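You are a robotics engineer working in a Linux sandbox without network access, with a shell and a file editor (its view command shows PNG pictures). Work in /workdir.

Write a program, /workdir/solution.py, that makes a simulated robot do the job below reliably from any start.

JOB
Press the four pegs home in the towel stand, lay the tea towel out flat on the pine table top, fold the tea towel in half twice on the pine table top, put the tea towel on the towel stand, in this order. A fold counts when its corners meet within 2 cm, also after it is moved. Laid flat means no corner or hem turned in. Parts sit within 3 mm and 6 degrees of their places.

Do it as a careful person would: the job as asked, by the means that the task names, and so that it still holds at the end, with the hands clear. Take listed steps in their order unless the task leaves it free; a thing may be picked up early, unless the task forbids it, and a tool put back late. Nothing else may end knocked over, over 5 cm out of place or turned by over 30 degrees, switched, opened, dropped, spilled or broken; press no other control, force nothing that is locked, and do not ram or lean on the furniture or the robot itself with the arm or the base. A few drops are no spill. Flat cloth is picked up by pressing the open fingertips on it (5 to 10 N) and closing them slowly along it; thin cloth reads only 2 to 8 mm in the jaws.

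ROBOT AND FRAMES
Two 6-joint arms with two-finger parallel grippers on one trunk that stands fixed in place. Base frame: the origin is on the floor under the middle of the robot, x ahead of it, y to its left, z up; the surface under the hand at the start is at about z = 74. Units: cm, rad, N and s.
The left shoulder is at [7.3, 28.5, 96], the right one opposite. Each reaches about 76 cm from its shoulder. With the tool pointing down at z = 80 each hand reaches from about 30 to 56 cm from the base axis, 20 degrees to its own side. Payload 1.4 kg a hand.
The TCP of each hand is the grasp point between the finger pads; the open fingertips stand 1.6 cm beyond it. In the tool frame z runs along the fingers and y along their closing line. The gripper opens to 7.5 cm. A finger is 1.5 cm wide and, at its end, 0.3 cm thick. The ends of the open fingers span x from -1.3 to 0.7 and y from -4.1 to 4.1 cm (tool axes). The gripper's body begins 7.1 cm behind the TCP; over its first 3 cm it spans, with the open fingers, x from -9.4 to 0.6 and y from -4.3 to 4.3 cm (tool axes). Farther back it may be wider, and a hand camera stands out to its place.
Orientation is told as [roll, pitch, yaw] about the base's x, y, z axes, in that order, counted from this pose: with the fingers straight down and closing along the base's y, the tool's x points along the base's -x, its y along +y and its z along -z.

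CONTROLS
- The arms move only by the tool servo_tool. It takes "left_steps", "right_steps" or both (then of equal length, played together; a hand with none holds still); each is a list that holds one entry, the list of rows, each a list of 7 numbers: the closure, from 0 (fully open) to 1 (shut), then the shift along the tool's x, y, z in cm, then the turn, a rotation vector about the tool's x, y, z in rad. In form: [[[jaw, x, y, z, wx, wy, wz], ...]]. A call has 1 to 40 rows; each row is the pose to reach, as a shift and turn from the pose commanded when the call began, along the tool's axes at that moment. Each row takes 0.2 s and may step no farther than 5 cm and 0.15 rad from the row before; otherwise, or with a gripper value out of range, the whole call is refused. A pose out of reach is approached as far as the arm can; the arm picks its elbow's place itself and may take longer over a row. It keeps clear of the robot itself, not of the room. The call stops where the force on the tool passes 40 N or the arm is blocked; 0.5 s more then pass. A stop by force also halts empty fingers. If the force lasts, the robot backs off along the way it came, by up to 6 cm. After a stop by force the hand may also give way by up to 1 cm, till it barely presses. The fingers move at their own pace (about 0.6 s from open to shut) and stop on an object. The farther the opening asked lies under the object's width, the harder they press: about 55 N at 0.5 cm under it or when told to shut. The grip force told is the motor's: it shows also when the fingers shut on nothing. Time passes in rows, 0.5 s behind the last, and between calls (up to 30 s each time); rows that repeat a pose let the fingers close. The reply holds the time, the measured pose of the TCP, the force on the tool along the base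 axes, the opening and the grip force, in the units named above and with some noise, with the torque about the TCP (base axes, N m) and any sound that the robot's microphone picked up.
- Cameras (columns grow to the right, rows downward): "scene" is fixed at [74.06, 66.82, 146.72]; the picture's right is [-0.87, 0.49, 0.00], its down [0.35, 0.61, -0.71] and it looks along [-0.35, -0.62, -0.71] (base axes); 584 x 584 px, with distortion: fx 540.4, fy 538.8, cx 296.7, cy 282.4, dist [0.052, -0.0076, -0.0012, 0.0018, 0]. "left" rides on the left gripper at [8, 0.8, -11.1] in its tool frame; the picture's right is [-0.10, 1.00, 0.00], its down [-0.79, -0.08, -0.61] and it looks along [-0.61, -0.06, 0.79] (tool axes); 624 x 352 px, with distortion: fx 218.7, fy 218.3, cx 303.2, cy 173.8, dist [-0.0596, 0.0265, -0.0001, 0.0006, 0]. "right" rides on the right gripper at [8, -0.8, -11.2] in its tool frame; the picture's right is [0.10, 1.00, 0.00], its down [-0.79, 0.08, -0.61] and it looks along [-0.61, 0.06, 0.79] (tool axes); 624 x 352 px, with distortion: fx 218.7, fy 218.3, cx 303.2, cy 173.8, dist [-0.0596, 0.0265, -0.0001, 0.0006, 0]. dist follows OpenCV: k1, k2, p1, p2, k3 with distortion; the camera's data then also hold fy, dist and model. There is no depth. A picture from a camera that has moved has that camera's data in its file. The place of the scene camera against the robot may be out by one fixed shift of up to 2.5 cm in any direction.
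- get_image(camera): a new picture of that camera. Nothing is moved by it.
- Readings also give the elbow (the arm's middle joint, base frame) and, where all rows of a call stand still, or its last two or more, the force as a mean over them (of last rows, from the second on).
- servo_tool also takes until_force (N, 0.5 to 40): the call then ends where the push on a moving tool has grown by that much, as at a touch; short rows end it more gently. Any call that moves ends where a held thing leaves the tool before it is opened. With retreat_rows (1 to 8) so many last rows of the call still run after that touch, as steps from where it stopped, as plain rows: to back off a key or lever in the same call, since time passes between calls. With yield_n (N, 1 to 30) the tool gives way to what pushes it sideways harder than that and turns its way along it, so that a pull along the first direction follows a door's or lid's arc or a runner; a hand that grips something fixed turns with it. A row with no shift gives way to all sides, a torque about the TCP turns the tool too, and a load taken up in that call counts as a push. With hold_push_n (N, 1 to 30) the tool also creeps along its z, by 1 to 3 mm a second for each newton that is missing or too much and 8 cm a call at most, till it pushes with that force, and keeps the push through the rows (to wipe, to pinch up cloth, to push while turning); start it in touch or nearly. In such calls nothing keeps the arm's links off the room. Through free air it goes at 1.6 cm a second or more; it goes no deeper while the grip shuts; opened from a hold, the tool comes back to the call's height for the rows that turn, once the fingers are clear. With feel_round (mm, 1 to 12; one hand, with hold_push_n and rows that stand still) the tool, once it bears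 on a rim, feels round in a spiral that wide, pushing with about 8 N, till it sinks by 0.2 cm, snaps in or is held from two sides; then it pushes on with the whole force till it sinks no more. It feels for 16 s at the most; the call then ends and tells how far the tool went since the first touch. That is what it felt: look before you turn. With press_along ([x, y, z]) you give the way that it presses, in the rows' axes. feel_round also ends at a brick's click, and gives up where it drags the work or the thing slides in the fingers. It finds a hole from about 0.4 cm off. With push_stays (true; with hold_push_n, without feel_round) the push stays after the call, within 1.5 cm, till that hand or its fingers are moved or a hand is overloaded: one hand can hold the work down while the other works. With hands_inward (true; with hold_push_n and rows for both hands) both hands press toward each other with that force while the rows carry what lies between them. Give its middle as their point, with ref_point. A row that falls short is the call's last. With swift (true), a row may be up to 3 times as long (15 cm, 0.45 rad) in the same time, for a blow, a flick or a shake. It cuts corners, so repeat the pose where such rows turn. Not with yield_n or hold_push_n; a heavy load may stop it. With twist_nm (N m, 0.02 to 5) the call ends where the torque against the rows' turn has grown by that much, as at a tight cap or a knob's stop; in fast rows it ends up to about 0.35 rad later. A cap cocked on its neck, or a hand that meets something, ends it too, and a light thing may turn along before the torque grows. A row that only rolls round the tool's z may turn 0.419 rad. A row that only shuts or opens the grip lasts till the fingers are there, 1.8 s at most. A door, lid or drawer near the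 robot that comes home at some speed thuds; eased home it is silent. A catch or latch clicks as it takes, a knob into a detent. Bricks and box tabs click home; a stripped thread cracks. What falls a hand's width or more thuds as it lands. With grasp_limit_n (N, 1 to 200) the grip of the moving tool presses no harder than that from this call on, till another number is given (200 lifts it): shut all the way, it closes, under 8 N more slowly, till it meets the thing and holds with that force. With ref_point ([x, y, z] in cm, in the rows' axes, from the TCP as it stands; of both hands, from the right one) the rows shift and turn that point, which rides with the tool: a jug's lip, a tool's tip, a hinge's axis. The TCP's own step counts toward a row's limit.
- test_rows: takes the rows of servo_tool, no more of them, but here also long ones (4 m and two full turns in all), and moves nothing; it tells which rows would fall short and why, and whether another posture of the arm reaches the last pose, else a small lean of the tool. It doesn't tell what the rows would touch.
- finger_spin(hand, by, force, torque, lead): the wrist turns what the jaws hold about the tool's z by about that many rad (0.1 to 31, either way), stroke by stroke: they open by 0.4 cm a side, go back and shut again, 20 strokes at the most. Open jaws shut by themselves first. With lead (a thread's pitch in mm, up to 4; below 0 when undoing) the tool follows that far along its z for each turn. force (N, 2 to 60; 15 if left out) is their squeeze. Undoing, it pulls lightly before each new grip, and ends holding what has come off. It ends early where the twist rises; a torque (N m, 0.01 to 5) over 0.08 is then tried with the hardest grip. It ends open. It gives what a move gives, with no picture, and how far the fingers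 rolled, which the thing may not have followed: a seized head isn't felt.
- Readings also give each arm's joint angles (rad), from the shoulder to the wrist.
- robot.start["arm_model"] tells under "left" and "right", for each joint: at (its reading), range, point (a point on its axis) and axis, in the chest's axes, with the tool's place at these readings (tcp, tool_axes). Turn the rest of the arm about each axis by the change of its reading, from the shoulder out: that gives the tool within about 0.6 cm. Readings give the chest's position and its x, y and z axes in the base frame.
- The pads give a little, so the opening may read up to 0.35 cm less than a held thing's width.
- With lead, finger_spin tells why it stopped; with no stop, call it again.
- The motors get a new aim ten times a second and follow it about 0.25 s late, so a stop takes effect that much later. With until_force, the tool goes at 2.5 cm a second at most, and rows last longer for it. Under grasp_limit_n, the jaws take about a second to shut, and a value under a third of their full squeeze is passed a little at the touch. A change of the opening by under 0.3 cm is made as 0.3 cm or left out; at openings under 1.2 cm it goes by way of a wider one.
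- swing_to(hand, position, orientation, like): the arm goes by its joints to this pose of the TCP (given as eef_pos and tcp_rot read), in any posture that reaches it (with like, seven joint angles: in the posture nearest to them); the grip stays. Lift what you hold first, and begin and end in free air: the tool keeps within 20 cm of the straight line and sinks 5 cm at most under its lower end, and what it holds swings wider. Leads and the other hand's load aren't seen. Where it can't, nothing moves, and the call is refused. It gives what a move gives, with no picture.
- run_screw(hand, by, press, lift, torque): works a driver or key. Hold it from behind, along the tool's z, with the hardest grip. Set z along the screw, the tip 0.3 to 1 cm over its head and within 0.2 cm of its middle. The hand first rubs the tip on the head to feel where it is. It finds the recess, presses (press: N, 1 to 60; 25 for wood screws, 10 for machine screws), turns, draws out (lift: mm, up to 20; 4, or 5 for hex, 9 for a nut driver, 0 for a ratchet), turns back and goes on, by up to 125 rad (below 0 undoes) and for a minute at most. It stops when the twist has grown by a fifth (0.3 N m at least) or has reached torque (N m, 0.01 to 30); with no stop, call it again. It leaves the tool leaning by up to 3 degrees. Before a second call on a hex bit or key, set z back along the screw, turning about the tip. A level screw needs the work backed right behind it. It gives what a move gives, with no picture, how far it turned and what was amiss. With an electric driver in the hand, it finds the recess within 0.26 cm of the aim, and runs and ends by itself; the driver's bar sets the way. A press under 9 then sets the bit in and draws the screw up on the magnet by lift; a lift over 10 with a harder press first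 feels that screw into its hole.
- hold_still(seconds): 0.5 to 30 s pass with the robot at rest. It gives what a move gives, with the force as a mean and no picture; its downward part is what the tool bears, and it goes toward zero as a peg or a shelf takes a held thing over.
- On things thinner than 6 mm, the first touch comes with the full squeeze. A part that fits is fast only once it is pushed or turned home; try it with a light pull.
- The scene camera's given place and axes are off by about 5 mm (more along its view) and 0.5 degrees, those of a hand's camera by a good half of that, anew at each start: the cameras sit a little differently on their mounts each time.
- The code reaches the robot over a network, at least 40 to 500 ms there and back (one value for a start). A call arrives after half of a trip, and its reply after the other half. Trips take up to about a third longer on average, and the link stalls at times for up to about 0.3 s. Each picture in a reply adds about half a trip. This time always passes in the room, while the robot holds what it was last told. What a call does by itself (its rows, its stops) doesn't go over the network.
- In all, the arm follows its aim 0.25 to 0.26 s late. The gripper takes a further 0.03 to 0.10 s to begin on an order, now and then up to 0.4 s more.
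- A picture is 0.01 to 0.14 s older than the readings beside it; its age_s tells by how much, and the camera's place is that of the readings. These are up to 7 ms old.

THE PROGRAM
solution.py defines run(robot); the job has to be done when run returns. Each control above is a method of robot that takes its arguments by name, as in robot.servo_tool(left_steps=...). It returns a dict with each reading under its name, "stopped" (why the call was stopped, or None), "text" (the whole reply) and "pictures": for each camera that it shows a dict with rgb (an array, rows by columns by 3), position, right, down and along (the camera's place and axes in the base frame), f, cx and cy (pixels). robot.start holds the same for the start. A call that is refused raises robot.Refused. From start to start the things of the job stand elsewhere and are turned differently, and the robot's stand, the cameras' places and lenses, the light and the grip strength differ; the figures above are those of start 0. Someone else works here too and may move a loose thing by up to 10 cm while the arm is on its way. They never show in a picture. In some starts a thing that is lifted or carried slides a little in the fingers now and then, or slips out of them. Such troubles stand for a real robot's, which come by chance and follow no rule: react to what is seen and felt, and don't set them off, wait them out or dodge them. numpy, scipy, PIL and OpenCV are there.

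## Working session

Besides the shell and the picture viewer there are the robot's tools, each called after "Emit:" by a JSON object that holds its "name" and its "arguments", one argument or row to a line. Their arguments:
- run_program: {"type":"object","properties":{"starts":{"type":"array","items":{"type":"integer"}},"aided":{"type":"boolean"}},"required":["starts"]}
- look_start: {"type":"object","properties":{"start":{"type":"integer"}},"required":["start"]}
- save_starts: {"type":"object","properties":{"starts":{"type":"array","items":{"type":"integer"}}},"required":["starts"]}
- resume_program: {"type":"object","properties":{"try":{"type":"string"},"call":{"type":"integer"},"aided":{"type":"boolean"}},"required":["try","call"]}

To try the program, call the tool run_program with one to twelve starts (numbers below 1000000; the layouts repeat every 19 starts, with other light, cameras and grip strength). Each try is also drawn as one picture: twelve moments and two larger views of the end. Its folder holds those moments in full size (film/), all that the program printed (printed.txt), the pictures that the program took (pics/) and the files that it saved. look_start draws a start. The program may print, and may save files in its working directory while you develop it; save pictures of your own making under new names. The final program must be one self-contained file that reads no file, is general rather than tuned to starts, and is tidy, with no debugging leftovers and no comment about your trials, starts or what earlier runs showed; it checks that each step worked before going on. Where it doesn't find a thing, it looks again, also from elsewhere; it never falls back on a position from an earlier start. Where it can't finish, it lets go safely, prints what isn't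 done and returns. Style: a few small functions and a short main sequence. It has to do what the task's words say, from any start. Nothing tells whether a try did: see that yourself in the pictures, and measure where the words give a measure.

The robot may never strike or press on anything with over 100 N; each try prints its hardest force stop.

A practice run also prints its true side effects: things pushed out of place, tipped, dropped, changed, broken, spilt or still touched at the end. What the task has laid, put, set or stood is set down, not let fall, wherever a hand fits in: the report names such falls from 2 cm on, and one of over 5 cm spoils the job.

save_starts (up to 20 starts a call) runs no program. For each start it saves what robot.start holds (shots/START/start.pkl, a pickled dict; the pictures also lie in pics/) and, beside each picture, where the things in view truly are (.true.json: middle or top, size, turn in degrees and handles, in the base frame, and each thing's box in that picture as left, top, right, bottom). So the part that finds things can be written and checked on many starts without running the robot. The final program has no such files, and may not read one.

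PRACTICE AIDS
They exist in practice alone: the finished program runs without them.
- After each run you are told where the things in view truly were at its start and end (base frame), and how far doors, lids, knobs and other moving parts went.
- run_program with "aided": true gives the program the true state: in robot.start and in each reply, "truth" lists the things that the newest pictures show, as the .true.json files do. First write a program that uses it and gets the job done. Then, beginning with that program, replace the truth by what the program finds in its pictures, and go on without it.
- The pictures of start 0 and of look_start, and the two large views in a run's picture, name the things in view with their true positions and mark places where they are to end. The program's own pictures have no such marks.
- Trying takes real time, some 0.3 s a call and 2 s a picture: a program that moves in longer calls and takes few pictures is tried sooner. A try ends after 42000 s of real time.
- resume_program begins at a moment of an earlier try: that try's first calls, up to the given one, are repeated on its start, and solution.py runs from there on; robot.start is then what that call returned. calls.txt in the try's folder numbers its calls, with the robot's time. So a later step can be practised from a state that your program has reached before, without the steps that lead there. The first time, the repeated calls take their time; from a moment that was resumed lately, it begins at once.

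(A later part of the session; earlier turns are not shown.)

```bash
cd /workdir && cat src/p8*.py src/p9*.py
```

```text
# ---------------------------------------------------------------- taking and leaving cloth

def holds_cloth(arm):
    return 0.02 < arm.width() < 0.9


def check_held(*arms):
    if not all(map(holds_cloth, arms)):
        raise Trouble("the towel slipped out of the fingers")


def sight_corner(arm, guess, inward, facing):
    """Looks from straight above for the corner near guess. Gives its tip."""
    for height, ahead, aside in ((8, 4.5, 0), (12, 8, 2), (12, 8, -3)):
        tip = guess + height * UP + ahead * way(facing) + (1 + aside) * way(inward)
        arm.move(arm.placed(tip, lean(facing, -10) @ hand(facing), margins=[1.0]), jaw=0.5)
        found = find_corner(arm.look(), guess, inward, 4 + abs(aside))
        if found is not None:
            return found
    raise Trouble("a corner of the towel is not to be seen")


def pinch_pose(arm, edge, inward, facing, inset, gap=0.8):
    """One fingertip on the table just outside the cloth's edge, the other on the cloth; and the jaw for that."""
    middle = at(edge, TABLE) + (inset - gap) / 2 * way(inward)
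    for tilt in sorted(range(-20, 42, 2), key=abs):
        turn = lean(inward, 3) @ lean(facing, tilt) @ hand(facing)
        point = middle - FINGER * turn[:, 2] - np.interp(tilt, [-8, 0, 8], [-0.3, 0.17, 0.65]) * turn[:, 0]
        if arm.reaches(point, turn) and arm.reaches(point + 3 * UP, turn):
            return point, turn, 1 - (inset + gap) / OPENING
    raise Trouble("a corner of the towel is out of reach")


def close_slowly(arm, pose):
    play({arm: [pose] * 6}, {arm: np.linspace(arm.jaw, 1, 6)[1:]})


def press_down(arm, point, turn, jaw):
    """Presses the fingertips on what lies at this pose. Gives the point aimed at."""
    arm.move(*((point + h * UP, turn) for h in (6, 2.5, 1.5)), jaw=jaw)
    point = point - 0.6 * at(arm.pose()[0] - point, 0)
    arm.move((point + 0.7 * UP, turn), arm.pressing(point - 0.3 * UP, turn, 8), step=1.5)
    return point


def pinch(arm, point, turn, jaw):
    """Presses the open fingertips down, closes them along the cloth and lifts it a little."""
    point = press_down(arm, point, turn, jaw)
    close_slowly(arm, arm.goal())
    arm.move((point + 2 * UP, turn), step=2, jaw=1.0)
    return holds_cloth(arm) and arm.width() > 0.075


def pinch_corner(arm, guess, inward, facing):
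    for inset in (2.6, 2.7, 3.0, 2.6):
        corner = sight_corner(arm, guess, inward, facing)
        play = GEAR_PLAY * np.sin(np.radians(facing - heading(corner - arm.root))) ** 2 * way(facing)
        if pinch(arm, *pinch_pose(arm, corner - play, inward, facing, inset)):
            return
    raise Trouble("the towel could not be pinched up")


def settle(tips, axes=(1, 1, 1), steps=4):
    """Pushes the commands on until the fingertips, which the joints' friction holds back, are at their places."""
    for _ in range(steps):
        misses = {arm: (tip - arm.tip()) * axes for arm, tip in tips.items()}
        misses = {arm: miss * min(1, 0.8 / norm(miss)) for arm, miss in misses.items() if norm(miss) > 0.25}
        if misses:
            together({arm: (arm.goal()[0] + miss, arm.goal()[1]) for arm, miss in misses.items()})


def slide(arm, start, vector, facing, jaw):
    """Presses the fingertips on the cloth at start and draws all that lies under them along by vector."""
    point, turn = arm.placed(start, hand(facing))
    arm.move((point + 8 * UP, turn), (point + 1.4 * UP, turn), jaw=jaw, step=2.5)
    arm.move(arm.pressing(point, turn, 5), step=0.8)
    end = arm.tip() + vector + max(0.7 - 0.2 * norm(vector), 0) * unit(vector)
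    arm.move(arm.pressing(point + vector + unit(vector), turn, 5), step=0.8)
    settle({arm: end}, (1, 1, 0))
    arm.move((arm.pose()[0] + 6 * UP, turn), step=2)


def iron(arm, places, facing, jaw):
    """Presses the cloth flat at these places."""
    for place in places:
        point, turn = arm.placed(place, hand(facing))
        arm.move((press_down(arm, point, turn, jaw) + 5 * UP, turn), step=2)


def iron_corner(arm, corner, inward, facing):
    corner = sight_corner(arm, corner, inward, facing)
    iron(arm, [corner + inset * way(inward) + 0.3 * UP for inset in (4.0, 2.8)], facing, 0.8)


def scoop(arm, lip, inward, side):
    """Brings the lower finger up under the cloth that juts out at lip and closes, so that no layer is pushed in.

    Gives the place on the cloth up to which the fingertips reach."""
    def lower_finger(out, up, jaw=0.0):
        across = np.cos(np.radians(tilt)) * way(inward) + np.sin(np.radians(tilt)) * UP
        return lip - out * way(inward) + up * UP + (1 - jaw) * OPENING / 2 * across

    for tilt in range(37, 10, -3):
        turn, start = lean(inward, tilt) @ hand(inward + side), OVERHANG + 1.2 - 2.4 * np.tan(np.radians(tilt))
        path = [tip_at(lower_finger(*place), turn) for place in ((4.5, 3), (4.5, 0), (start + 1.6, -2.4))]
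        if arm.can_take(*((point - 0.9 * way(inward) - 0.4 * UP, turn) for point, _ in path)):
            break
    arm.move(*path, jaw=0.0, step=1.5)
    for share in (0, 0.35, 0.7, 1):
        arm.jaw = 0.45 * share
        settle({arm: lower_finger(start + share * (0.3 - start), 2.7 * share - 2.4, arm.jaw)}, steps=5)
    reached, (point, turn) = arm.tip() - lower_finger(0, 0, arm.jaw) + lip, arm.goal()
    play({arm: [(point + 0.3 * k * UP, turn) for k in range(1, 7)]}, {arm: np.linspace(arm.jaw, 1, 6)[1:]})
    arm.grip(1.0)
    check_held(arm)
    return at(reached, TABLE)


def grip_at_edge(arm, edge, corner, course, inward, side):
    """Slides a corner out over the table's edge and takes all its layers by their faces.

    Gives the hand's turn and the way from the corner to the fingertips."""
    for attempt in range(4):
        corner = sight_corner(arm, corner, course + 45, inward + side)
        miss = (edge - OVERHANG - corner[0]) * way(0)
        if -0.4 - 0.5 * (attempt > 0) < miss[0] < 0.5 or attempt == 3:
            break
        slide(arm, at(corner, TABLE + 0.5) + 8 * way(course + 45), miss, inward + side, 0.5)
        corner = corner + miss
    lip = at(corner, TABLE) + (edge - corner[0]) / way(course + 45)[0] * way(course + 45)
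    depth = at(scoop(arm, lip, inward, side) - corner, 0)
    return arm.goal()[1], depth


def let_go(cell, *arms):
    """Opens a little, and each hand in turn backs off along the corner it held, which lays that down."""
    together({arm: arm.goal() for arm in arms}, jaw=0.72)
    for arm in arms:
        point, turn = arm.pose()[0], arm.goal()[1]
        out, upright = unit(at(-turn[:, 1] * np.sign(turn[2, 1]), 0)), hand(heading(-turn[:, 0]))
        tip = point + FINGER * turn[:, 2] + 3 * out
        arm.move(arm.placed(tip + 0.6 * UP, between((tip, turn), (tip, upright), 0.5)[1]),
                 arm.placed(tip + 8 * UP, upright), step=1.5)
        cell.make_way(arm)


def lay_onto(cell, tips, course):
    """Brings the held corners back against course and down, with the fingertips to their places, and lets go."""
    def poses(ahead, height):
        return {arm: arm.placed(at(tip, TABLE + height) + ahead * way(course), turn, margins=[1.0])
                for arm, (tip, turn) in tips.items()}

    together(poses(6, 6.5), poses(3, 3.4), poses(0.8, 1.6), step=1.5)
    settle({arm: at(tip, TABLE + 1.8) for arm, (tip, _) in tips.items()})
    check_held(*tips)
    let_go(cell, cell.right, cell.left)


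# ---------------------------------------------------------------- the towel

SPREAD_AT, SPREAD_COURSE = np.array([46.0, -18.5, TABLE]), 12
FOLD_COURSE = 70
HEM_HALF = TOWEL_WIDTH / 2 - 1.35
OVERHANG = 2.05
GEAR_PLAY = 0.6
WITHIN_REACH = np.array([41.0, -3.0, TABLE])


def locate_towel(cell, z=TABLE):
    """The towel's corners, anticlockwise from the near left one, and the area it covers."""
    cell.park(cell.left, cell.right)
    views = [cell.scene()]
    for arm, place, tilt in ((cell.right, [46, -24, 103], 40), (cell.right, [36, -30, 98], 10),
                             (cell.left, [38, 22, 101], 20), (None, None, None)):
        found = find_towel(views, z)
        if found is not None:
            return found
        if arm is not None:
            arm.move(arm.placed(np.array(place), lean(0, tilt) @ hand(0)))
            views.append(arm.look())
            cell.park(arm)
    raise Trouble("the towel is not to be seen")


def course_of(corners):
    """The heading from the towel's near hem to its far one."""
    return heading(corners[2:].sum(0) - corners[:2].sum(0))


def lies_flat(corners, area):
    sides = norm(corners - np.roll(corners, -1, 0)) - [TOWEL_WIDTH, TOWEL_LENGTH] * 2
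    return sides.min() > -2.0 and area > 0.92 * TOWEL_WIDTH * TOWEL_LENGTH


def shake_out(cell):
    """Swings the towel back and forth by its near corners, throws it out and draws it back down on the table."""
    left, right, course = cell.left, cell.right, SPREAD_COURSE

    def held(ahead, height, forward=None):
        if forward is None:
            forward = min(np.interp(ahead, [-10, 28], [58, 88]), np.interp(height, [20, 33, 41], [55, 80, 90]))
        middle, side = SPREAD_AT + ahead * way(course) + height * UP, 12 + 23 * min(height / 20, 1)
        turns = (lean(course, forward) @ lean(course - 90, tilt) @ hand(course - 90) for tilt in (side, 0))
        return {arm: arm.placed(middle + sign * (HEM_HALF - 0.5) * way(course + 90), turn, course, [1.0])
                for arm, sign, turn in zip((left, right), (1, -1), turns)}

    def low(ahead, height, tilt):
        middle = SPREAD_AT + ahead * way(course) + height * UP
        return {arm: arm.placed(middle + sign * HEM_HALF * way(course + 90),
                                lean(course - sign * 45, tilt) @ hand(course - 90 - sign * 45))
                for arm, sign in ((left, 1), (right, -1))}

    together(held(3, 20, 20), held(0, 44), held(16.3, 44.7), step=3.5, rest=8)
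    check_held(left, right)
    swing = [held(*place) for place in ((4.3, 44.7), (-7.7, 44.7), (4.6, 40), (17, 38.8), (29.3, 41.3), (28.9, 35.6),
                                        (26.6, 27.1), (20.6, 18.4), (18.6, 15.4))]
    play({arm: [station[arm] for station in swing] for arm in (left, right)}, swift=True)
    together(held(14, 15.4, 45), low(7, 12, 29), low(2.5, 6, 19), low(0, 1.5, 15), step=3)
    together({arm: arm.goal() for arm in (left, right)}, jaw=0.6)
    together({arm: (arm.goal()[0] + 8 * UP, arm.goal()[1]) for arm in (left, right)}, step=2)


def take_near_corners(cell, corners):
    """Pinches up the two near corners. The left hand first draws its corner closer if that is at the end of its reach."""
    left, right, course, corner = cell.left, cell.right, course_of(corners), corners[0]
    pinch_corner(right, corners[1], course + 45, course - 45)
    start, corner = corner, corner if norm((corner - left.root)[:2]) < 50 else WITHIN_REACH
    hem = at(corner - right.tip(), 0)
    right.shift(max(norm(hem) - TOWEL_WIDTH + 5, 0) * unit(hem), step=2)
    if corner is WITHIN_REACH:
        inset = 2.8 * way(course - 45) + 0.1 * UP
        slide(left, start + inset, corner - start, course - 45, 1.0)
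    pinch_corner(left, corner, course - 45, course - 135)


def lay_flat(cell):
    corners, _ = locate_towel(cell)
    for _ in range(3):
        take_near_corners(cell, corners)
        shake_out(cell)
        iron_corner(cell.left, SPREAD_AT - 2 * way(SPREAD_COURSE) + TOWEL_WIDTH / 2 * way(SPREAD_COURSE + 90),
                    SPREAD_COURSE - 45, SPREAD_COURSE - 135)
        corners, area = locate_towel(cell)
        if lies_flat(corners, area):
            return corners
    raise Trouble("the towel does not lie flat")


def folding_spot(cell):
    """The place on the table's near edge for the towel's corners, with room between the tray and the stand."""
    for place in ([41, -30], [45, -25], [38, -34]):
        cell.right.move(cell.right.placed(at(place, 97), lean(90, -12) @ hand(90)))
        view = cell.right.look()
        edge, tray = find_edge(view), find_tray(view)
        if edge is not None and tray is not None:
            break
    else:
        raise Trouble("the table's edge and the tray are not to be seen")
    cell.park(cell.right)
    across = way(FOLD_COURSE)
    least = (tray @ across).max() + 4
    most = (square(cell.locate_stand(), BOARD_HALF, TABLE) @ across).min() - TOWEL_LENGTH / 2 - 3.5
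    return np.array([edge, (min(max(least, np.array([edge, -7.5, 0]) @ across), most) - edge * across[0]) / across[1], TABLE])


def hem_held(cell, middle, course, ahead, height, forward, askew=0):
    """The poses in which the hands hold the near hem across course, so far ahead of middle and so high."""
    middle, half = middle + ahead * way(course) + height * UP, (HEM_HALF - 0.4) * way(course + 90)
    outward = np.interp(course, [SPREAD_COURSE, FOLD_COURSE], [SPREAD_COURSE, -40])
    return {cell.left: cell.left.placed(middle + half, lean(outward, 0.8 * forward) @ hand(course - 90 - askew)),
            cell.right: cell.right.placed(middle - half - np.interp(height, [15, 36], [0, 1.5]) * UP,
                                          lean(course, forward) @ hand(course - 90))}


def lift_towel(cell, corners):
    take_near_corners(cell, corners)
    together(hem_held(cell, corners[:2].mean(0), course_of(corners), 4, 20, 20),
             hem_held(cell, SPREAD_AT, FOLD_COURSE - 30, -2, 42, 45), step=2.5)


def fold_once(cell, spot):
    """Trails the hanging towel's lower half on the table from spot on and lays the held corners on its corners."""
    left, right, course = cell.left, cell.right, FOLD_COURSE
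    aim = spot - 1.5 * way(course - 90)
    for _ in range(6):
        held = partial(hem_held, cell, aim + TOWEL_WIDTH / 2 * way(course - 90), course)
        together(held(3, 36, 40), held(-5, 42, 40), step=2.5, rest=3)
        together(held(-5, 40.2, 40), held(5, 36.5, 40), held(12.5, 30.5, 40), held(19, 24, 40), held(23.5, 18, 35),
                 held(11.5, 11.5, -3, 14), step=2)
        check_held(left, right)
        near = find_corner(left.look(), spot + way(0), FOLD_COURSE - 45, 7)
        far = None if near is None else find_corner(right.look(), near + TOWEL_WIDTH * way(FOLD_COURSE - 90), 115, 7)
        if far is not None:
            miss, veer = spot - near, FOLD_COURSE - 90 - heading(far - near)
            if abs(miss[0]) < 1.8 and abs(miss[1]) < 1.8 and abs(veer) < 4 and norm(far - near) > TOWEL_WIDTH - 1.5:
                break
            course += 0.7 * veer
        if near is not None:
            aim = aim + 0.8 * (spot - near)
    else:
        raise Trouble("the towel's lower half does not come to lie straight")
    course = FOLD_COURSE - veer
    lay_onto(cell, {right: (far + 1.85 * way(course + 46), lean(course + 45, 32) @ hand(course - 45)),
                    left: (near + 2.6 * way(course - 34), lean(course - 45, 30) @ hand(course - 140))}, course)
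    iron(left, [near + (TOWEL_LENGTH / 2 - 1.7) * way(course) + d * way(course - 90) + 0.2 * UP for d in (15, 9, 3.2)],
         course - 180, 0.6)
    cell.make_way(left)
    iron_corner(right, near, course - 45, course + 45)
    return near, course - 90


def fold_again(cell, spot, corner, course):
    """Hangs the once folded towel over the table's edge, draws it up again and lays its ends together there."""
    left, right, inward = cell.left, cell.right, 0
    turn, depth = grip_at_edge(right, spot[0], corner, course, inward, 90)
    end = at(right.tip() - depth, TABLE + 0.6) + (TOWEL_LENGTH / 2 - 0.6) * way(course + 90)
    right.move(tip_at(at(right.tip(), TABLE + 2.2), lean(90, 14) @ turn))
    pinch_corner(left, end, course - 35, course + 55)
    span, course = (left.tip() - right.tip()) @ way(course + 90) + 0.9, FOLD_COURSE - 84
    aim, pull = spot + way(course + 90), 29.5

    def held(ahead, height, skew=0):
        tip = aim + ahead * way(course) + height * UP
        return {right: right.placed(tip, lean(course + 90, 25) @ hand(course + 100), margins=[1.5]),
                left: left.placed(tip + span * way(course + 90) - skew * way(course),
                                  lean(course - 90, 30) @ hand(course + 75))}

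    log('span', span)
    for _ in range(5):
        together(held(3, 12), held(1, 24), held(-7.5, 34), step=2.5, rest=3)
        together(held(-7.5, 25), held(0.5, 24), held(9.5, 20, 0.5), held(17.5, 13, 0.8), held(pull - 4, 7, 0.8),
                 held(pull, 5, 0.8), held(pull - 5, 9.5), held(pull - 10, 12), held(pull - 17, 10.5), step=2)
        check_held(left, right)
        corner = find_corner(right.look(), spot, course + 45, 7)
        end = find_corner(left.look(), spot + 0.8 * UP + (TOWEL_LENGTH / 2 - 1) * way(course + 90), course - 45, 7)
        if corner is not None:
            miss = spot + [1, 0.5, 0] - corner
            if end is not None and miss[0] < 1.7 and abs(miss[1]) < 3:
                break
            aim, pull = aim + 0.8 * miss[1] * way(course + 90), pull + max(miss[0], 0)
    else:
        raise Trouble("the towel's lower half does not come to lie on the table")
    course = heading(end - corner) - 90
    tip = corner + depth + 0.3 * way(inward)
    lay_onto(cell, {left: (tip + (span - 0.9) * way(course + 90), lean(course - 35, 25) @ hand(course + 55)),
                    right: (tip, turn)}, course)
    iron_corner(left, corner, course + 45, course - 45)
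    return corner, course


def put_on_stand(cell, spot, corner, course):
    """The left hand takes all four corners, hangs the towel over the stand and lays it down towards itself."""
    arm, inward = cell.left, min(course + 45, 15)
    stand = cell.locate_stand()
    grip_at_edge(arm, spot[0], corner, course, inward, -90)

    def held(place, ahead, height, forward):
        course = place[2]
        return arm.placed(at(place, BOARD + height) + ahead * way(course), lean(course, forward) @ hand(course - 90))

    start = at(arm.tip(), inward)
    arm.move(held(start, 2, 3, 35), held(start, 6, 10, 20), held(start, 12, 30, 20), step=2.5)
    arm.move(held(stand, 14, 33, 30), held(stand, 15, 27, 30), step=2.5, rest=4)
    check_held(arm)
    arm.move(*(held(stand, *place) for place in (
        (14, 24, 30), (9, 21, 25), (3, 15, 20), (-3, 8, 25), (-6.5, 3.5, 35), (-8, 1.2, 42))), step=2)
    let_go(cell, arm)
    iron_corner(arm, at(stand, BOARD) - 11 * way(stand[2]), stand[2], stand[2] - 90)
    cell.make_way(arm)


def towel_stages(cell):
    spot = folding_spot(cell)
    lift_towel(cell, lay_flat(cell))
    corner, course = fold_once(cell, spot)
    corner, course = fold_again(cell, spot, corner, course)
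    put_on_stand(cell, spot, corner, course)


def run(robot):
    cell = Cell(robot)
    calibrate(cell)
    press_pegs(cell)
    towel_stages(cell)
```

```bash
cd /workdir && cat src/p3*.py src/p4*.py src/p7*.py
```

```text
# ---------------------------------------------------------------- finding the stand and the pegs

def square(stand, half, z):
    """The corners of a square about the middle of a stand, which is given as x, y and heading."""
    return at(stand, z) + half * np.sqrt(2) * way(stand[2] + 45 + 90 * np.arange(4.0))


def on_board(values, points):
    """Points given about the middle of a board's top, for each row of values: x, y, z, heading and two tilts."""
    axes = Rotation.from_euler("zxy", values[:, 3:], degrees=True).as_matrix()
    return values[:, None, :3] + points @ axes.swapaxes(1, 2)


def fit_board(view, tilt):
    """The place of the stand's board as a view shows it, seemingly tilted by up to tilt; or None."""
    out = way(np.repeat(90 * np.arange(4.0), 14))
    rim = BOARD_HALF * out + np.tile(np.linspace(-1, 1, 14), 4)[:, None] * (BOARD_HALF - 0.7) * np.cross(UP, out)

    def outline(v):
        top = on_board(v, rim)
        facing = ((view.eye - top) * (on_board(v, rim + out) - top)).sum(-1) > 0
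        return top - (BOARD - TABLE) * facing[..., None] * UP

    found, _ = fit(view, outline, browner_inside, [54, 32, BOARD, 0, 0, 0], [17, 24, 0, 47, 0, 0], blur=6, count=9000)
    for blur in (4, 2):
        found, merit = fit(view, outline, browner_inside, found, [2.5, 2.5, 3, 5, tilt, tilt], blur)
    return found if merit > 0.4 else None


def find_stand(view):
    """The stand's x, y and heading, or None."""
    found = fit_board(view, 0)
    return None if found is None else np.r_[view.slide(found[:3], BOARD)[:2], found[3]]


def find_hole(view, guess, spread, least=0.45):
    """The middle of a hole near guess and at its height, or None."""
    rim = guess + HOLE_RADIUS * way(np.arange(0, 360, 10.0))
    shift, merit = fit(view, lambda v: rim + v[:, None], black_inside, [0, 0, 0], [spread, spread, 0], blur=1.5)
    return guess + shift if merit > least else None


def peg_outline(eye, middles, axes):
    """Outlines of pegs with these middles and directions."""
    axes = np.broadcast_to(unit(axes), middles.shape)
    side = PEG_RADIUS * unit(np.cross(axes, eye - middles))
    near, half = np.cross(side, axes), PEG_LENGTH / 2 - 0.05
    level = ((eye - middles) * axes).sum(1)[:, None]
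    angles = np.linspace(0.25, np.pi - 0.25, 9)[:, None, None]
    run = np.linspace(0.4 - half, half - 0.4, 11)[:, None, None]
    parts = []
    for end in (1, -1):
        bulge = end * np.sign(level + end * half) * near
        parts += [end * (side * np.cos(angles) - half * axes) + bulge * np.sin(angles), end * (run * axes - side)]
    return middles[:, None] + np.concatenate(parts).swapaxes(0, 1)


def peg_edge(inside, outside):
    """An edge with bare wood inside it."""
    red, green, blue = np.moveaxis(inside / (inside.sum(-1, keepdims=True) + 0.1), -1, 0)
    return any_edge(inside, outside) * np.clip((red - blue) / 0.06, 0, 1) * np.clip((0.2 - red + green) / 0.05, 0, 1)


def find_standing_peg(view, foot, spread, count=3000, least=0.12):
    """The foot of an upright peg within spread of foot and at its height, or None."""
    def outline(v):
        return peg_outline(view.eye, v, UP)

    rise = PEG_LENGTH / 2 * UP
    middle, _ = fit(view, outline, peg_edge, foot + rise, at(spread * np.ones(2), 0), count=count)
    middle, merit = fit(view, outline, peg_edge, middle, [0.6, 0.6, 0.6], blur=1.2, count=1000)
    return at(middle, foot[2]) if merit > least else None


def find_foot(view, foot):
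    """Where the foot of the upright peg in the fingers shows, near the given place; that place if it doesn't."""
    rim = np.roll(peg_outline(view.eye, (foot + PEG_LENGTH / 2 * UP)[None], UP)[0], 2, axis=0)[:13]
    shift, merit = fit(view, lambda v: rim + v[:, None], any_edge, [0, 0, 0], [0.7, 0.7, 0], blur=1.5, count=1000)
    return foot + shift if merit > 0.2 else foot


def find_miss(view, foot, hole):
    """The way from a peg's foot on the board to the hole under it, by the black crescent beside the foot."""
    away = unit(at(foot - view.eye, 0))
    axes, patch = np.array([away, np.cross(UP, away)]), np.float32([[3, 3], [3, -3], [-3, -3], [-3, 3]])
    corners = view.project(foot + patch @ axes).astype(np.float32)
    grid = np.stack(np.meshgrid(*map(np.arange, corners.min(0).round(), corners.max(0))), -1).astype(np.float32)
    u, v = np.moveaxis(cv2.perspectiveTransform(grid, cv2.getPerspectiveTransform(corners, patch)), -1, 0).astype(float)
    guess, distance = axes @ (hole - foot), away @ (foot - view.eye)
    used = ((np.hypot(u - guess[0], v - guess[1]) < 1.45) | (np.hypot(u, v) < 1.3)) & (u < 0.7)
    grey = sample(view.rgb.mean(2), grid)[used]
    grey, shade = grey / np.median(grey), np.exp(-(v / 0.7) ** 2)

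    def drawn(edge, blur):
        return cv2.GaussianBlur(np.clip(0.5 - edge / (np.hypot(*np.gradient(edge)) + 1e-6), 0, 1), (0, 0), blur)

    def misfit(x):
        du, dv = u - x[0], v - x[1]
        peg_rim = np.hypot(np.minimum(du, 0), dv) - PEG_RADIUS * (1 + np.maximum(du, 0) / distance)
        peg = drawn(peg_rim, x[4])
        board = 1 - drawn(np.minimum(peg_rim, np.hypot(du - x[2], dv - x[3]) - HOLE_RADIUS), x[4])
        tones = [peg * k for k in (1, v, v * v, shade)] + [board * k for k in (1, u, v, v * v, shade, u * shade)]
        tones, rest = np.stack(tones, -1)[used], grey - 0.13 * (1 - board - peg)[used]
        return np.r_[tones @ np.linalg.lstsq(tones, rest, rcond=None)[0] - rest, 2 * x[:2], 2 * (x[4] - 0.8)]

    bounds = [-1, -1, -3, -3, 0.4], [1, 1, 3, 3, 1.5]
    best = min((least_squares(misfit, [0, 0, *np.clip(start, -2, 2), 0.8], bounds=bounds, loss="soft_l1", f_scale=0.1,
                              x_scale=0.1, max_nfev=25) for start in (guess, [-0.3, 0.3], [-0.3, -0.3])),
               key=lambda result: result.cost)
    chamfer = 0.17 * min(distance / (view.eye - foot)[2], 1.6)
    log('   fit', best.x, best.cost)
    return (best.x[2:4] + [chamfer, 0]) @ axes


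# ---------------------------------------------------------------- finding the towel and room to fold it

def redness(view, points):
    """How much redder than the rest of the view it is at these points; not a number where they aren't seen."""
    red, green, blue = np.moveaxis(cv2.GaussianBlur(view.rgb, (0, 0), 0.6) + 12, -1, 0)
    image = np.where(view.hidden, np.nan, np.log(red * blue / green ** 2))
    return sample(image - np.nanpercentile(image, 30), view.project(points))


def towel_rim(views, middle, half, pitch):
    """The outline of the largest red patch within half of middle and at its height, and which points of it are sure.

    Later views fill in what the first one doesn't show."""
    steps = np.arange(-half, half, pitch)
    grid = middle + np.stack([*np.meshgrid(steps, steps), np.zeros((len(steps), len(steps)))], -1)
    red = reduce(lambda old, new: np.where(np.isnan(old), new, old), [redness(view, grid) for view in views])
    stripes = cv2.getStructuringElement(cv2.MORPH_ELLIPSE, (int(3.8 / pitch) | 1,) * 2)
    limit = max(0.5 * np.median(np.append(red[red > 0.3], 0.3)), 0.24)
    mask = cv2.morphologyEx(cv2.medianBlur(np.uint8(red > limit), 3), cv2.MORPH_CLOSE, stripes)
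    patches = cv2.findContours(mask, cv2.RETR_EXTERNAL, cv2.CHAIN_APPROX_NONE)[0]
    columns, rows = max(patches, key=cv2.contourArea, default=np.zeros((0, 1, 2), int))[:, 0].T
    unseen = cv2.dilate(np.uint8(np.isnan(red)), np.ones((7, 7)), borderValue=1)
    return grid[rows, columns], unseen[rows, columns] == 0


def find_towel(views, z):
    """The towel's corners, anticlockwise from the near left one, and the area it covers; or None."""
    rim, sure = towel_rim(views, np.array([62, 0, z]), 58, 0.2)
    if len(rim) < 200 or not sure.all():
        return None
    corners = rim[(rim @ way(135 + 90 * np.arange(4)).T).argmax(0)]
    for k in 3 * [0, 1, 2, 3]:
        corners[k] = rim[(rim @ np.cross(corners[k - 3] - corners[k - 1], UP)).argmax()]
    nearest = np.argmin((corners + np.roll(corners, -1, 0))[:, 0])
    return np.roll(corners, -nearest, 0), cv2.contourArea(np.float32(rim[:, :2]))


def find_corner(view, guess, inward, spread=4.0):
    """The tip of a corner within spread of guess and at its height, with the cloth lying towards inward; or None."""
    rim, sure = towel_rim([view], guess, spread + 8, 0.08)
    depths = np.where(norm(rim - guess) < spread + 0.5, rim @ way(inward), np.inf)
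    if not np.isfinite(depths).any():
        return None
    close = norm(rim - rim[depths.argmin()]) < 1
    tip = rim[close & (depths < depths.min() + 0.2)].mean(0)
    return tip if sure[close].all() and norm(tip - guess) < spread else None


def find_tray(view):
    """The corners of the empty tray, or None."""
    rim = np.concatenate([np.linspace(a, b, 14)[1:-1] for a, b in zip(TRAY, np.roll(TRAY, -1, 0))])
    found, merit = fit(view, lambda v: on_board(v, rim), black_inside, [40, -27, TABLE + 1, 0, 0, 0],
                       [10, 15, 0, 25, 0, 0], blur=5, count=9000)
    return on_board(found[None], TRAY)[0] if merit > 0.2 else None


def find_edge(view):
    """How far ahead the table's near edge is, or None."""
    def outline(v):
        return np.array([[(x, y, TABLE) for y in range(-30, -4)] + [(90, 0, TABLE)] for x in v[:, 0]])

    found, merit = fit(view, outline, lambda inside, outside: black_inside(outside, inside), [31], [8], count=200)
    return found[0] + 0.25 if merit > 0.3 else None


# ---------------------------------------------------------------- the pegs

GRIP_HEIGHT = 4.0
TRAY_FLOOR = TABLE + 0.4
RELAY = np.array([40.0, -4.0, TABLE])


def holds_peg(arm):
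    return 1.4 < arm.width() < 2.1


def over_peg(arm, foot, height, tilt):
    """The pose that puts the middle of the pads on the upright through foot, so high above it."""
    point, turn = arm.outward(foot + height * UP, tilt)
    return point + 0.6 * turn[:, 0], turn


def take_standing_peg(arm, foot, tilt):
    """Grips an upright peg. Gives where its foot is in the tool's axes."""
    for height, spread in ((11.5, 2.2), (8.0, 1.0)):
        arm.move(over_peg(arm, foot, height, tilt), jaw=0.5)
        foot = find_standing_peg(arm.look(), foot, spread)
        if foot is None:
            raise Trouble("the peg is no longer where it was")
    arm.move(over_peg(arm, foot, GRIP_HEIGHT, tilt), step=2)
    arm.grip(1.0)
    point, turn = arm.pose()
    arm.drop = (turn.T @ (foot - point)) * [1, 0, 1]
    return arm.drop


def carrying(arm, drop, foot, tilt):
    """The pose that brings the held peg's foot, at drop in the tool's axes, to this place."""
    if not holds_peg(arm):
        raise Trouble("the peg is not in the fingers")
    turn = arm.outward(foot, tilt)[1]
    return foot - turn @ drop, turn


def stand_peg(arm, drop, tilt):
    """Stands the held peg between the two hands."""
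    arm.move(carrying(arm, drop, RELAY + 3 * UP, tilt))
    arm.look(); log("carried", arm.width(), pegs_near(arm))
    arm.move(carrying(arm, drop, RELAY - 0.7 * UP, tilt), step=1)
    arm.grip(0.5)
    arm.shift(8 * UP, step=2)


def peg_in_tray(arm):
    for place in ([41, -24], [41, -35], [45, -29], [42, -15]):
        arm.move(arm.outward(at(place, 92), -4), jaw=0.5)
        foot = find_standing_peg(arm.look(), at(place, TRAY_FLOOR), np.array([7.5, 10]), count=12000, least=0.62)
        if foot is not None:
            return foot
    raise Trouble("no peg is to be seen")


def peg_at_relay(cell):
    cell.right.move(over_peg(cell.right, RELAY, 14, 5), jaw=0.5)
    foot = find_standing_peg(cell.right.look(), RELAY, 4.0, count=8000, least=0.5)
    cell.park(cell.right)
    return foot


def fetch_peg(cell):
    """The right hand brings a peg from the tray to the left one. Gives its foot."""
    right = cell.right
    foot = peg_in_tray(right)
    drop = take_standing_peg(right, foot, 5)
    right.shift(7 * UP, step=2)
    right.move((at(RELAY, right.goal()[0][2]), right.outward(RELAY, 5)[1]))
    stand_peg(right, drop, 5)
    foot = find_standing_peg(right.look(), RELAY, 2.0)
    cell.park(right)
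    if foot is None:
        raise Trouble("the peg did not stay upright")
    return foot


def held_foot(arm, drop):
    point, turn = arm.pose()
    return point + turn @ drop


def touch_down(arm, point, turn):
    """Comes down on point always by the same way, so that friction and play in the joints leave the same error."""
    out, aside = unit(at(point - arm.root, 0)), turn[:, 1]
    arm.move((at(arm.goal()[0], point[2] + 2.4), turn), (point + 2.6 * UP - 1.5 * out + 1.3 * aside, turn),
             (point + 1.3 * UP, turn), (point + 0.6 * UP, turn), (point - 0.1 * UP, turn),
             arm.pressing(point - 0.3 * UP, turn, 3.0), step=1.6)


def press_home(arm, turn, level):
    """Tries the peg with a light push and, if it sinks under level, presses until it snaps. Tells whether it is in."""
    start, arm.sounds = arm.pose()[0], ""
    for force in (13, 22, 31):
        with contextlib.suppress(Trouble):
            arm.move(arm.pressing(start - 0.5 * UP, turn, force), step=2.5, rest=2, patience=0)
        z = arm.pose()[0][2]
        arm.move(arm.pressing(at(start, level - 0.8), turn, 1.0), step=3)
        log("press", force, z - level, arm.pose()[0][2] - level)
        if "snap" in arm.sounds or arm.pose()[0][2] > level - 0.35:
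            break
    return "snap" in arm.sounds or arm.pose()[0][2] < level - 0.35


def work_peg_in(arm, drop, hole, tilt):
    """Sets the held peg a little beyond the hole, sees the miss, and corrects it until the peg goes home."""
    point, turn = carrying(arm, drop, hole + 0.9 * unit(at(hole - arm.root, 0)), tilt)
    level, first, aims = 0, hole, []
    for _ in range(10):
        touch_down(arm, point, turn)
        foot, height = held_foot(arm, drop), arm.pose()[0][2]
        miss = find_miss(arm.look(), foot, at(hole, foot[2]))
        level, hole = max(level, height), foot + miss
        log("peck", miss, 'foot', foot - first, 'hole', hole - first, 'land', arm.pose()[0] - point, arm.width(), pegs_near(arm))
        if not holds_peg(arm) or norm((hole - first)[:2]) > 1.3:
            break
        if (height < level - 0.15 or norm(miss) < 0.22) and press_home(arm, turn, level):
            return True
        aims.append(point + miss)
        point = np.mean(aims[-3:], axis=0)
    return False


def insert_peg(cell, foot, hole):
    arm = cell.left
    tilt = arm.least_tilt(hole + (GRIP_HEIGHT + 2.5) * UP, 10)
    drop = take_standing_peg(arm, foot, tilt)
    arm.shift(4 * UP, step=2)
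    point, turn = arm.pose()
    drop = turn.T @ (find_foot(arm.look(), held_foot(arm, drop)) - point)
    log("held", drop, tilt, pegs_near(arm))
    out = unit(at(hole - arm.root, 0))
    above = carrying(arm, drop, hole + 5.5 * UP - (tilt - 10) / 12 * out, tilt)
    arm.move((at(arm.goal()[0], above[0][2]), arm.goal()[1]), above)
    hole = find_hole(arm.look(), hole, 2.5)
    if hole is not None:
        arm.move(carrying(arm, drop, hole + 2.5 * UP, tilt))
        hole = find_hole(arm.look(), hole, 1.2)
    if hole is None or not work_peg_in(arm, drop, hole, tilt):
        arm.move((at(arm.goal()[0], above[0][2]), arm.goal()[1]), carrying(arm, drop, RELAY + 7 * UP, tilt))
        stand_peg(arm, drop, tilt)
        raise Trouble("the peg did not go into its hole")
    log('home', held_foot(arm, drop) - hole)
    arm.grip(0.5)
    arm.move((arm.goal()[0] + 3 * UP - out, above[1]), above, step=2)
    arm.look(); log('DONE', pegs_near(arm))
    cell.park(arm)


def stand_back(cell):
    """Puts down what the hands hold, raises them and takes them out of the way."""
    for arm in (cell.left, cell.right):
        with contextlib.suppress(Trouble, cell.robot.Refused):
            point, turn = arm.pose()
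            arm.move((at(point, max(point[2], TABLE + 14)), turn), jaw=None if holds_peg(arm) else 0.5, step=2)
            if holds_peg(arm):
                stand_peg(arm, arm.drop, 5 if arm is cell.right else 20)
            cell.park(arm)


def press_pegs(cell):
    empty, failures = list(np.argsort(norm(square(cell.stand, HOLE_HALF, BOARD) - cell.left.root))), 0
    while empty:
        try:
            foot = (peg_at_relay(cell) if failures else None)
            foot = fetch_peg(cell) if foot is None else foot
            insert_peg(cell, foot, square(cell.locate_stand(), HOLE_HALF, BOARD)[empty[-1]])
            empty.pop()
        except Trouble as trouble:
            log('RETRY', trouble)
            failures += 1
            stand_back(cell)
            if failures > 4:
                raise
```

```bash
cd /workdir && cat dev/spy.py dev/debug.py dev/c.sh build.sh dev/su.py dev/pi.py dev/dj.py dev/dv.py
```

```text
# ---- cloth diagnostics
import json
OUT = open('data.jsonl', 'w')
def rec(kind, **k):
    print(json.dumps(dict(kind=kind, n=DBG['n'], c=DBG['calls']) | {a: (np.round(b, 2).tolist() if isinstance(b, (np.ndarray, float, list)) else b) for a, b in k.items()}), file=OUT, flush=True)
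def towel():
    T = truth('tea towel'); return T[0] if T else None
def rel(c, o, t): return (np.array(c) - o) @ np.array([way(t), way(t + 90), UP]).T
def spread(c): return norm(c[:, None] - c).max()
def peek():
    DBG['cell'].scene(); T = towel()
    if T is None: DBG['cell'].left.look(); T = towel()
    return T
def wrap(name, after):
    f = globals()[name]
    def g(*a, **k):
        r = f(*a, **k)
        try: after(r, *a, **k)
        except Exception: log('spy failed', name, traceback.format_exc().splitlines()[-1])
        return r
    globals()[name] = g
_init = Cell.__init__
def _keep(self, robot): _init(self, robot); DBG['cell'] = self
Cell.__init__ = _keep
def _corner(r, view, guess, inward, spread=4):
    T = towel(); c = np.array(T['own_corners']); near = [i for i in range(4) if norm(c[i] - guess) < 8]; P = c[near] if near else np.array(T['corners'])[[norm(np.array(T['corners']) - guess).argmin()]]
    rec('corner', which=''.join('ABCD'[i] for i in near) or 'K', inward=round(float(inward)), found=None if r is None else r[:2], true=rel(P, at(guess if r is None else r, 74), inward))
wrap('find_corner', _corner)
def _held(kind, arms):
    T = peek(); c = np.array(T['own_corners'])
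    for a in arms:
        a.look(); q = (c - a.tip()) @ a.pose()[1]; rec(kind, side=a.side, w=a.width(), jaws=q[norm(q) < 7], **DBG['before'])
wrap('pinch', lambda r, arm, *a: _held('pinch', [arm]))
_scoop = scoop
def scoop(arm, lip, inward, side):
    c = np.array((towel() or peek())['own_corners']); q = rel(c, lip, inward)
    try:
        r = _scoop(arm, lip, inward, side)
    finally:
        DBG['before'] = dict(at=q[norm(q) < 6], lean=round(float(np.degrees(np.arccos(-arm.goal()[1][2, 2]))))); _held('face', [arm])
    rec('reach', r=rel(r, lip, inward)[:2]); return r
_pat = iron_corner
def iron_corner(arm, corner, inward, facing):
    c0 = np.array(peek()['own_corners']); _pat(arm, corner, inward, facing); arm.look(); T = towel() or peek(); c = np.array(T['own_corners'])
    if T['lies_open'] > 0.8: rec('iron0', z0=float(c0[0, 2] - 74), z=c[:, 2] - 74)
    elif norm(c[0] - c[1]) > 15: rec('iron1', AD=rel(c[0], c[3], inward + 45), BC=rel(c[1], c[2], inward + 45), top=T['top_z'] - 74, rimz=np.array(T['corners'])[:, 2] - 74)
    else: rec('iron2', at=rel(c, c[2], inward), w0=float(spread(c0)), w1=float(spread(c)), top=T['top_z'] - 74)
def _laid(r, cell, tips, course):
    T = peek(); c = np.array(T['own_corners'])
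    if norm(c[0] - c[1]) > 15: rec('fold1', AD=rel(c[0], c[3], course), BC=rel(c[1], c[2], course), D=c[3] - [0, 0, 74], course=float(course))
    else: rec('fold2', miss=rel(c, c[1:3].mean(0), course), worst=float(spread(c)), S=c[1:3].mean(0) - [0, 0, 74], course=float(course), rim=np.array(T['corners'])[:, :2])
wrap('lay_onto', _laid)
def _flat(r, corners, area):
    T = peek(); c = np.array(T['own_corners']); rec('flat', ok=bool(r), seen=norm(corners - np.roll(corners, -1, 0)), area=area / 1360, open=T['lies_open'], top=T['top_z'] - 74, sides=norm(c - np.roll(c, -1, 0)), z=c[:, 2] - 74)
wrap('lies_flat', _flat)
wrap('folding_spot', lambda r, cell: rec('spot', spot=r, stand=cell.stand))
wrap('find_edge', lambda r, view: rec('edge', x=r and float(r)))
wrap('find_tray', lambda r, view: rec('tray', off=None if r is None else r.mean(0) - truth('peg tray')[0]['centre']))
def _end(r, cell, *a):
    T = peek(); c = np.array(T['own_corners']); rec('end', miss=rel(c, c.mean(0), cell.stand[2]), worst=float(spread(c)), centre=np.array(T['centre']) - at(cell.stand, BOARD), open=T['lies_open'])
wrap('put_on_stand', _end)
_close = close_slowly
def close_slowly(arm, pose):
    arm.look(); T = towel() or peek(); c = np.array(T['own_corners']); R = arm.pose()[1]; q = rel(c, arm.tip(), heading(-R[:, 0]))
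    DBG['before'] = dict(at=q[norm(q) < 5], roll=round(float(np.degrees(np.arcsin(R[2, 1]))), 1), tilt=round(float(np.degrees(np.arcsin(R[2, 0])))), open=arm.width())
    _close(arm, pose)
_let = let_go
def let_go(cell, *arms):
    for a in arms:
        a.look(); T = towel() or peek(); c = np.array(T['own_corners']); R = a.pose()[1]; t = heading(R[:, 2]); near = [i for i in range(4) if norm(c[i] - a.tip()) < 6]
        rec('release', side=a.side, which=''.join('ABCD'[i] for i in near), jaws=((c - a.tip()) @ R)[near], at=rel(c[near], at(a.tip(), 74), t), h=float(a.tip()[2] - 74), miss=rel(a.tip(), DBG.get('tips', {}).get(a, a.tip()), t), t=round(float(t)), lean=round(float(np.degrees(np.arccos(-R[2, 2])))))
    together({arm: arm.goal() for arm in arms}, jaw=0.72); arms[0].look(); c1 = np.array((towel() or peek())['own_corners'])
    _let(cell, *arms); c2 = np.array(peek()['own_corners']); rec('flop', opened=c1 - c, backed=c2 - c1)
_slide = slide
def slide(arm, start, vector, *a):
    c0 = np.array((towel() or peek())['own_corners']); _slide(arm, start, vector, *a); arm.look(); c = np.array((towel() or peek())['own_corners'])
    rec('slide', asked=vector[:2], went=c - c0)
_settle = settle
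def settle(tips, *a, **k): DBG['tips'] = tips; _settle(tips, *a, **k)


# ---- dev wrapper
import pickle, time, traceback
np.set_printoptions(precision=2, suppress=True, linewidth=200)
DBG = dict(n=0, clock=0, truth=None, fits=[], views=[], calls=0)
LOG = open('log.txt', 'w')
def truth(name):
    return [t for t in DBG['truth'] or [] if t['name'] == name and 'centre' in t]
def log(*a):
    print(f"{DBG['clock']:6.1f} c{DBG['calls']} p{DBG['n']}", *[round(float(x), 2) if isinstance(x, (float, np.floating)) else (x.round(2).tolist() if isinstance(x, np.ndarray) else x) for x in a], file=LOG, flush=True)
def note(view, outline, merit, x):
    DBG['fits'].append((DBG['n'], view.project(outline), float(merit), np.array(x)))
class Spy:
    def __init__(s, robot): s.r = robot; s.start = robot.start; s.Refused = robot.Refused; DBG['truth'] = robot.start.get('truth')
    def __getattr__(s, name):
        def f(**kw):
            r = getattr(s.r, name)(**kw); DBG['clock'] = r.get('clock', DBG['clock']); DBG['calls'] += 1
            if name == 'get_image': DBG['truth'] = r.get('truth')
            w = [r.get(h + '_gripper_width') for h in ('left', 'right')]; o = DBG.get('w', w); DBG['w'] = [b if a is None else a for a, b in zip(w, o)]
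            if any(a is not None and b is not None and 0.05 < b < 0.9 and a < 0.9 and abs(a - b) > 0.025 for a, b in zip(w, o)): log('  width', o, w, r.get('left_finger_force'), r.get('right_finger_force'))
            if r.get('heard') or r.get('stopped'): log('  !!', name, r.get('heard'), r.get('stopped'))
            for k in r:
                if 'out of reach' in k: log('  !!', k, r[k])
            return r
        return f
def _spy_view(f):
    def g(self, *a, **k):
        v = f(self, *a, **k); DBG['n'] += 1
        d = dict(v.__dict__); d['rgb'] = v.rgb.astype(np.uint8); d['truth'] = DBG['truth']; d['clock'] = DBG['clock']
        if isinstance(self, Arm): d['pose'] = self.pose(); d['width'] = self.width(); d['q'] = self.state[self.side + '_joint angles']; d['read'] = self.reading()
        pickle.dump(d, open(f"v{DBG['n']:03d}_{getattr(self, 'side', 'scene')}.pkl", 'wb'))
        return v
    return g
Arm.look = _spy_view(Arm.look); Cell.scene = _spy_view(Cell.scene)
_run = run
def run(robot):
    t = time.time()
    try:
        (experiment if 'experiment' in globals() else _run)(Spy(robot))
    except Exception:
        log(traceback.format_exc()); print(traceback.format_exc().splitlines()[-1][:150])
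    pickle.dump(DBG['fits'], open('fits.pk', 'wb')); print('real s', int(time.time() - t))
def pegs_near(arm):
    P = truth('pine peg')
    if not P: return ''
    p, R = arm.pose(); t = min(P, key=lambda t: norm(t['centre'] - p)); c = np.array(t['centre']); S = truth('towel stand'); d = ''
    if S:
        H = square([*S[0]['centre'][:2], S[0]['yaw']], HOLE_HALF, BOARD); d = H[norm(H - c).argmin()] - c; d = d[:2].round(2).tolist() if norm(d[:2]) < 3 else ''
    return f"[true {t['centre']} tilt {t['tilt']} inhand {(R.T @ (c - p)).round(1).tolist()} tohole {d}]"
#!/bin/bash
# c.sh ["experiment body"]: build src + diagnostics (+ resume experiment)
cd /workdir
if [ -n "$1" ]; then sed -n '1,/^    return cell/p' dev/clib.py > dev/var.py; printf 'def experiment(robot):\n    %s\n' "$1" >> dev/var.py; ./build.sh dev/spy.py dev/var.py; else ./build.sh dev/spy.py; fi
#!/bin/bash
cd /workdir; cat src/p*.py dev/debug.py "$@" > solution.py; python3 -m py_compile solution.py; date
# su.py RUN: one line per start
import sys,glob,json,numpy as np
def g(v): return '['+' '.join(map(g,v))+']' if isinstance(v,list) else '%.1f'%v
for d in sorted(glob.glob('/workdir/runs/'+sys.argv[1]+'*'),key=lambda x:int(x.split('start')[-1])):
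    L=[json.loads(l) for l in open(d+'/data.jsonl')]; o=[]
    for j in L:
        k=j['kind']
        if k=='flat': o.append(('F' if j['ok'] else 'notF')+'%.1f/%.1f'%(j['sides'][0],min(j['sides'][1],j['sides'][3])))
        if k=='iron1': o.append('AD'+g(j['AD'])+' BC'+g(j['BC']))
        if k=='face': o.append('w%.2f z'%j['w']+g([q[2] for q in j['jaws']]))
        if k=='fold2': o.append('f2 %.1f '%j['worst']+g(j['miss']))
        if k=='iron2': o.append('i%.1f'%j['w1'])
        if k=='end': o.append('END %.1f '%j['worst']+g(j['centre'][:2]))
    print(d.split('start')[-1],' '.join(o))
import json,glob,sys
side=sys.argv[2]; k=1 if side=='right' else 0
for d in sorted(glob.glob(f'/workdir/runs/{sys.argv[1]}*'),key=lambda x:int(x.split('start')[-1])):
    L=[json.loads(l) for l in open(d+'/data.jsonl')]; o=[]
    for j in L:
        if j['kind']=='pinch' and j['side']==side and j['jaws']: o.append('n%d z%.1f x%.1f w%.2f at(%.1f %.1f %.1f) r%.1f'%(j['n'],j['jaws'][0][2],j['jaws'][0][0],j['w'],*j['at'][0],j['roll']))
        if j['kind']=='flat': o.append('F %.1f z%.1f'%(j['sides'][1 if k else 3],j['z'][k]))
    if o: print(d.split('start')[-1],' | '.join(o)[:230])
# dj.py RUN [kinds] [from n]: compact data.jsonl
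import sys,glob,json
kinds=sys.argv[2].split(',') if len(sys.argv)>2 and sys.argv[2]!='all' else None; n0=int(sys.argv[3]) if len(sys.argv)>3 else 0
for d in sorted(glob.glob('/workdir/runs/'+sys.argv[1]+('*' if '_' not in sys.argv[1] else '')),key=lambda x:int(x.split('start')[-1])):
    try: L=[json.loads(l) for l in open(d+'/data.jsonl')]
    except Exception: continue
    def f(v):
        if isinstance(v,list): return '['+' '.join(map(f,v))+']'
        return '%.1f'%v if isinstance(v,float) and abs(v)>=1 or isinstance(v,float) and v==round(v,1) else ('%.2f'%v if isinstance(v,float) else str(v))
    def g(v): return '['+' '.join(map(g,v))+']' if isinstance(v,list) else ('%.1f'%v if isinstance(v,float) else str(v))
    for j in L:
        if (kinds is None or j['kind'] in kinds) and j['n']>=n0:
            print(d.split('start')[-1],j['kind'],f"n{j['n']} c{j['c']}",' '.join(k+' '+(g(v) if isinstance(v,list) else f(v)) for k,v in j.items() if k not in('kind','n','c')))
import sys,glob,pickle,time
for f in sorted(glob.glob('/workdir/src/p*.py')): exec(compile(open(f).read(),f,'exec'))
np.set_printoptions(precision=2,suppress=True,linewidth=200)
def tile(view,outs,label='',size=200,pad=25):
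    uv=np.concatenate([view.project(o) for o in outs]); c=(uv.min(0)+uv.max(0))/2; r=max((uv.max(0)-uv.min(0)).max()/2+pad,20); k=size/(2*r)
    M=np.array([[k,0,size/2-k*c[0]],[0,k,size/2-k*c[1]]]); im=cv2.warpAffine(view.rgb.astype(np.uint8),M,(size,size),flags=cv2.INTER_CUBIC)
    for p in uv: cv2.circle(im,tuple(np.round((M@np.r_[p,1])*16).astype(int).tolist()),12,(0,255,0),-1,cv2.LINE_AA,4)
    cv2.putText(im,label,(3,13),0,0.42,(0,90,255),1,cv2.LINE_AA); return im
def show(T,n=6,name='a'):
    T=list(T)
    while len(T)%n: T.append(T[0]*0)
    cv2.imwrite(f'/workdir/view/{name}.png',np.vstack([np.hstack(T[i:i+n]) for i in range(0,len(T),n)])[...,::-1])
import json
def shot(s):
    d=pickle.load(open(f'/workdir/shots/{s}/start.pkl','rb')); t=json.load(open(f'/workdir/shots/{s}/pics/000_scene.true.json'))['things']; return d,t
LAST={}
def note(v,o,m,x): LAST.update(v=v,o=o,m=m,x=x)
def rundir(r): return sorted(glob.glob('/workdir/runs/'+r+'*'))[-1] if '_' not in r else '/workdir/runs/'+r
def saved(r,n):
    f=glob.glob(f'{rundir(r)}/v{n:03d}_*.pkl')[0]; v=View.__new__(View); v.__dict__.update(pickle.load(open(f,'rb'))); v.rgb=v.rgb.astype(np.float32); v.name=f.split('/')[-1][1:-4]; return v
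def tile2(v,uvs,label,size,box=None,pad=20):
    uv=np.concatenate(uvs) if uvs else np.zeros((0,2))
    if box is None: c=(uv.min(0)+uv.max(0))/2; r=max((uv.max(0)-uv.min(0)).max()/2+pad,20)
    else: c=np.array(box[:2]); r=box[2]
    k=size/(2*r); M=np.array([[k,0,size/2-k*c[0]],[0,k,size/2-k*c[1]]]); im=cv2.warpAffine(v.rgb.astype(np.uint8),M,(size,size),flags=cv2.INTER_CUBIC)
    for p in uv: cv2.circle(im,tuple(np.round((M@np.r_[p,1])*16).astype(int).tolist()),10,(0,255,0),-1,cv2.LINE_AA,4)
    cv2.putText(im,label,(3,13),0,0.42,(0,90,255),1,cv2.LINE_AA); return im
```

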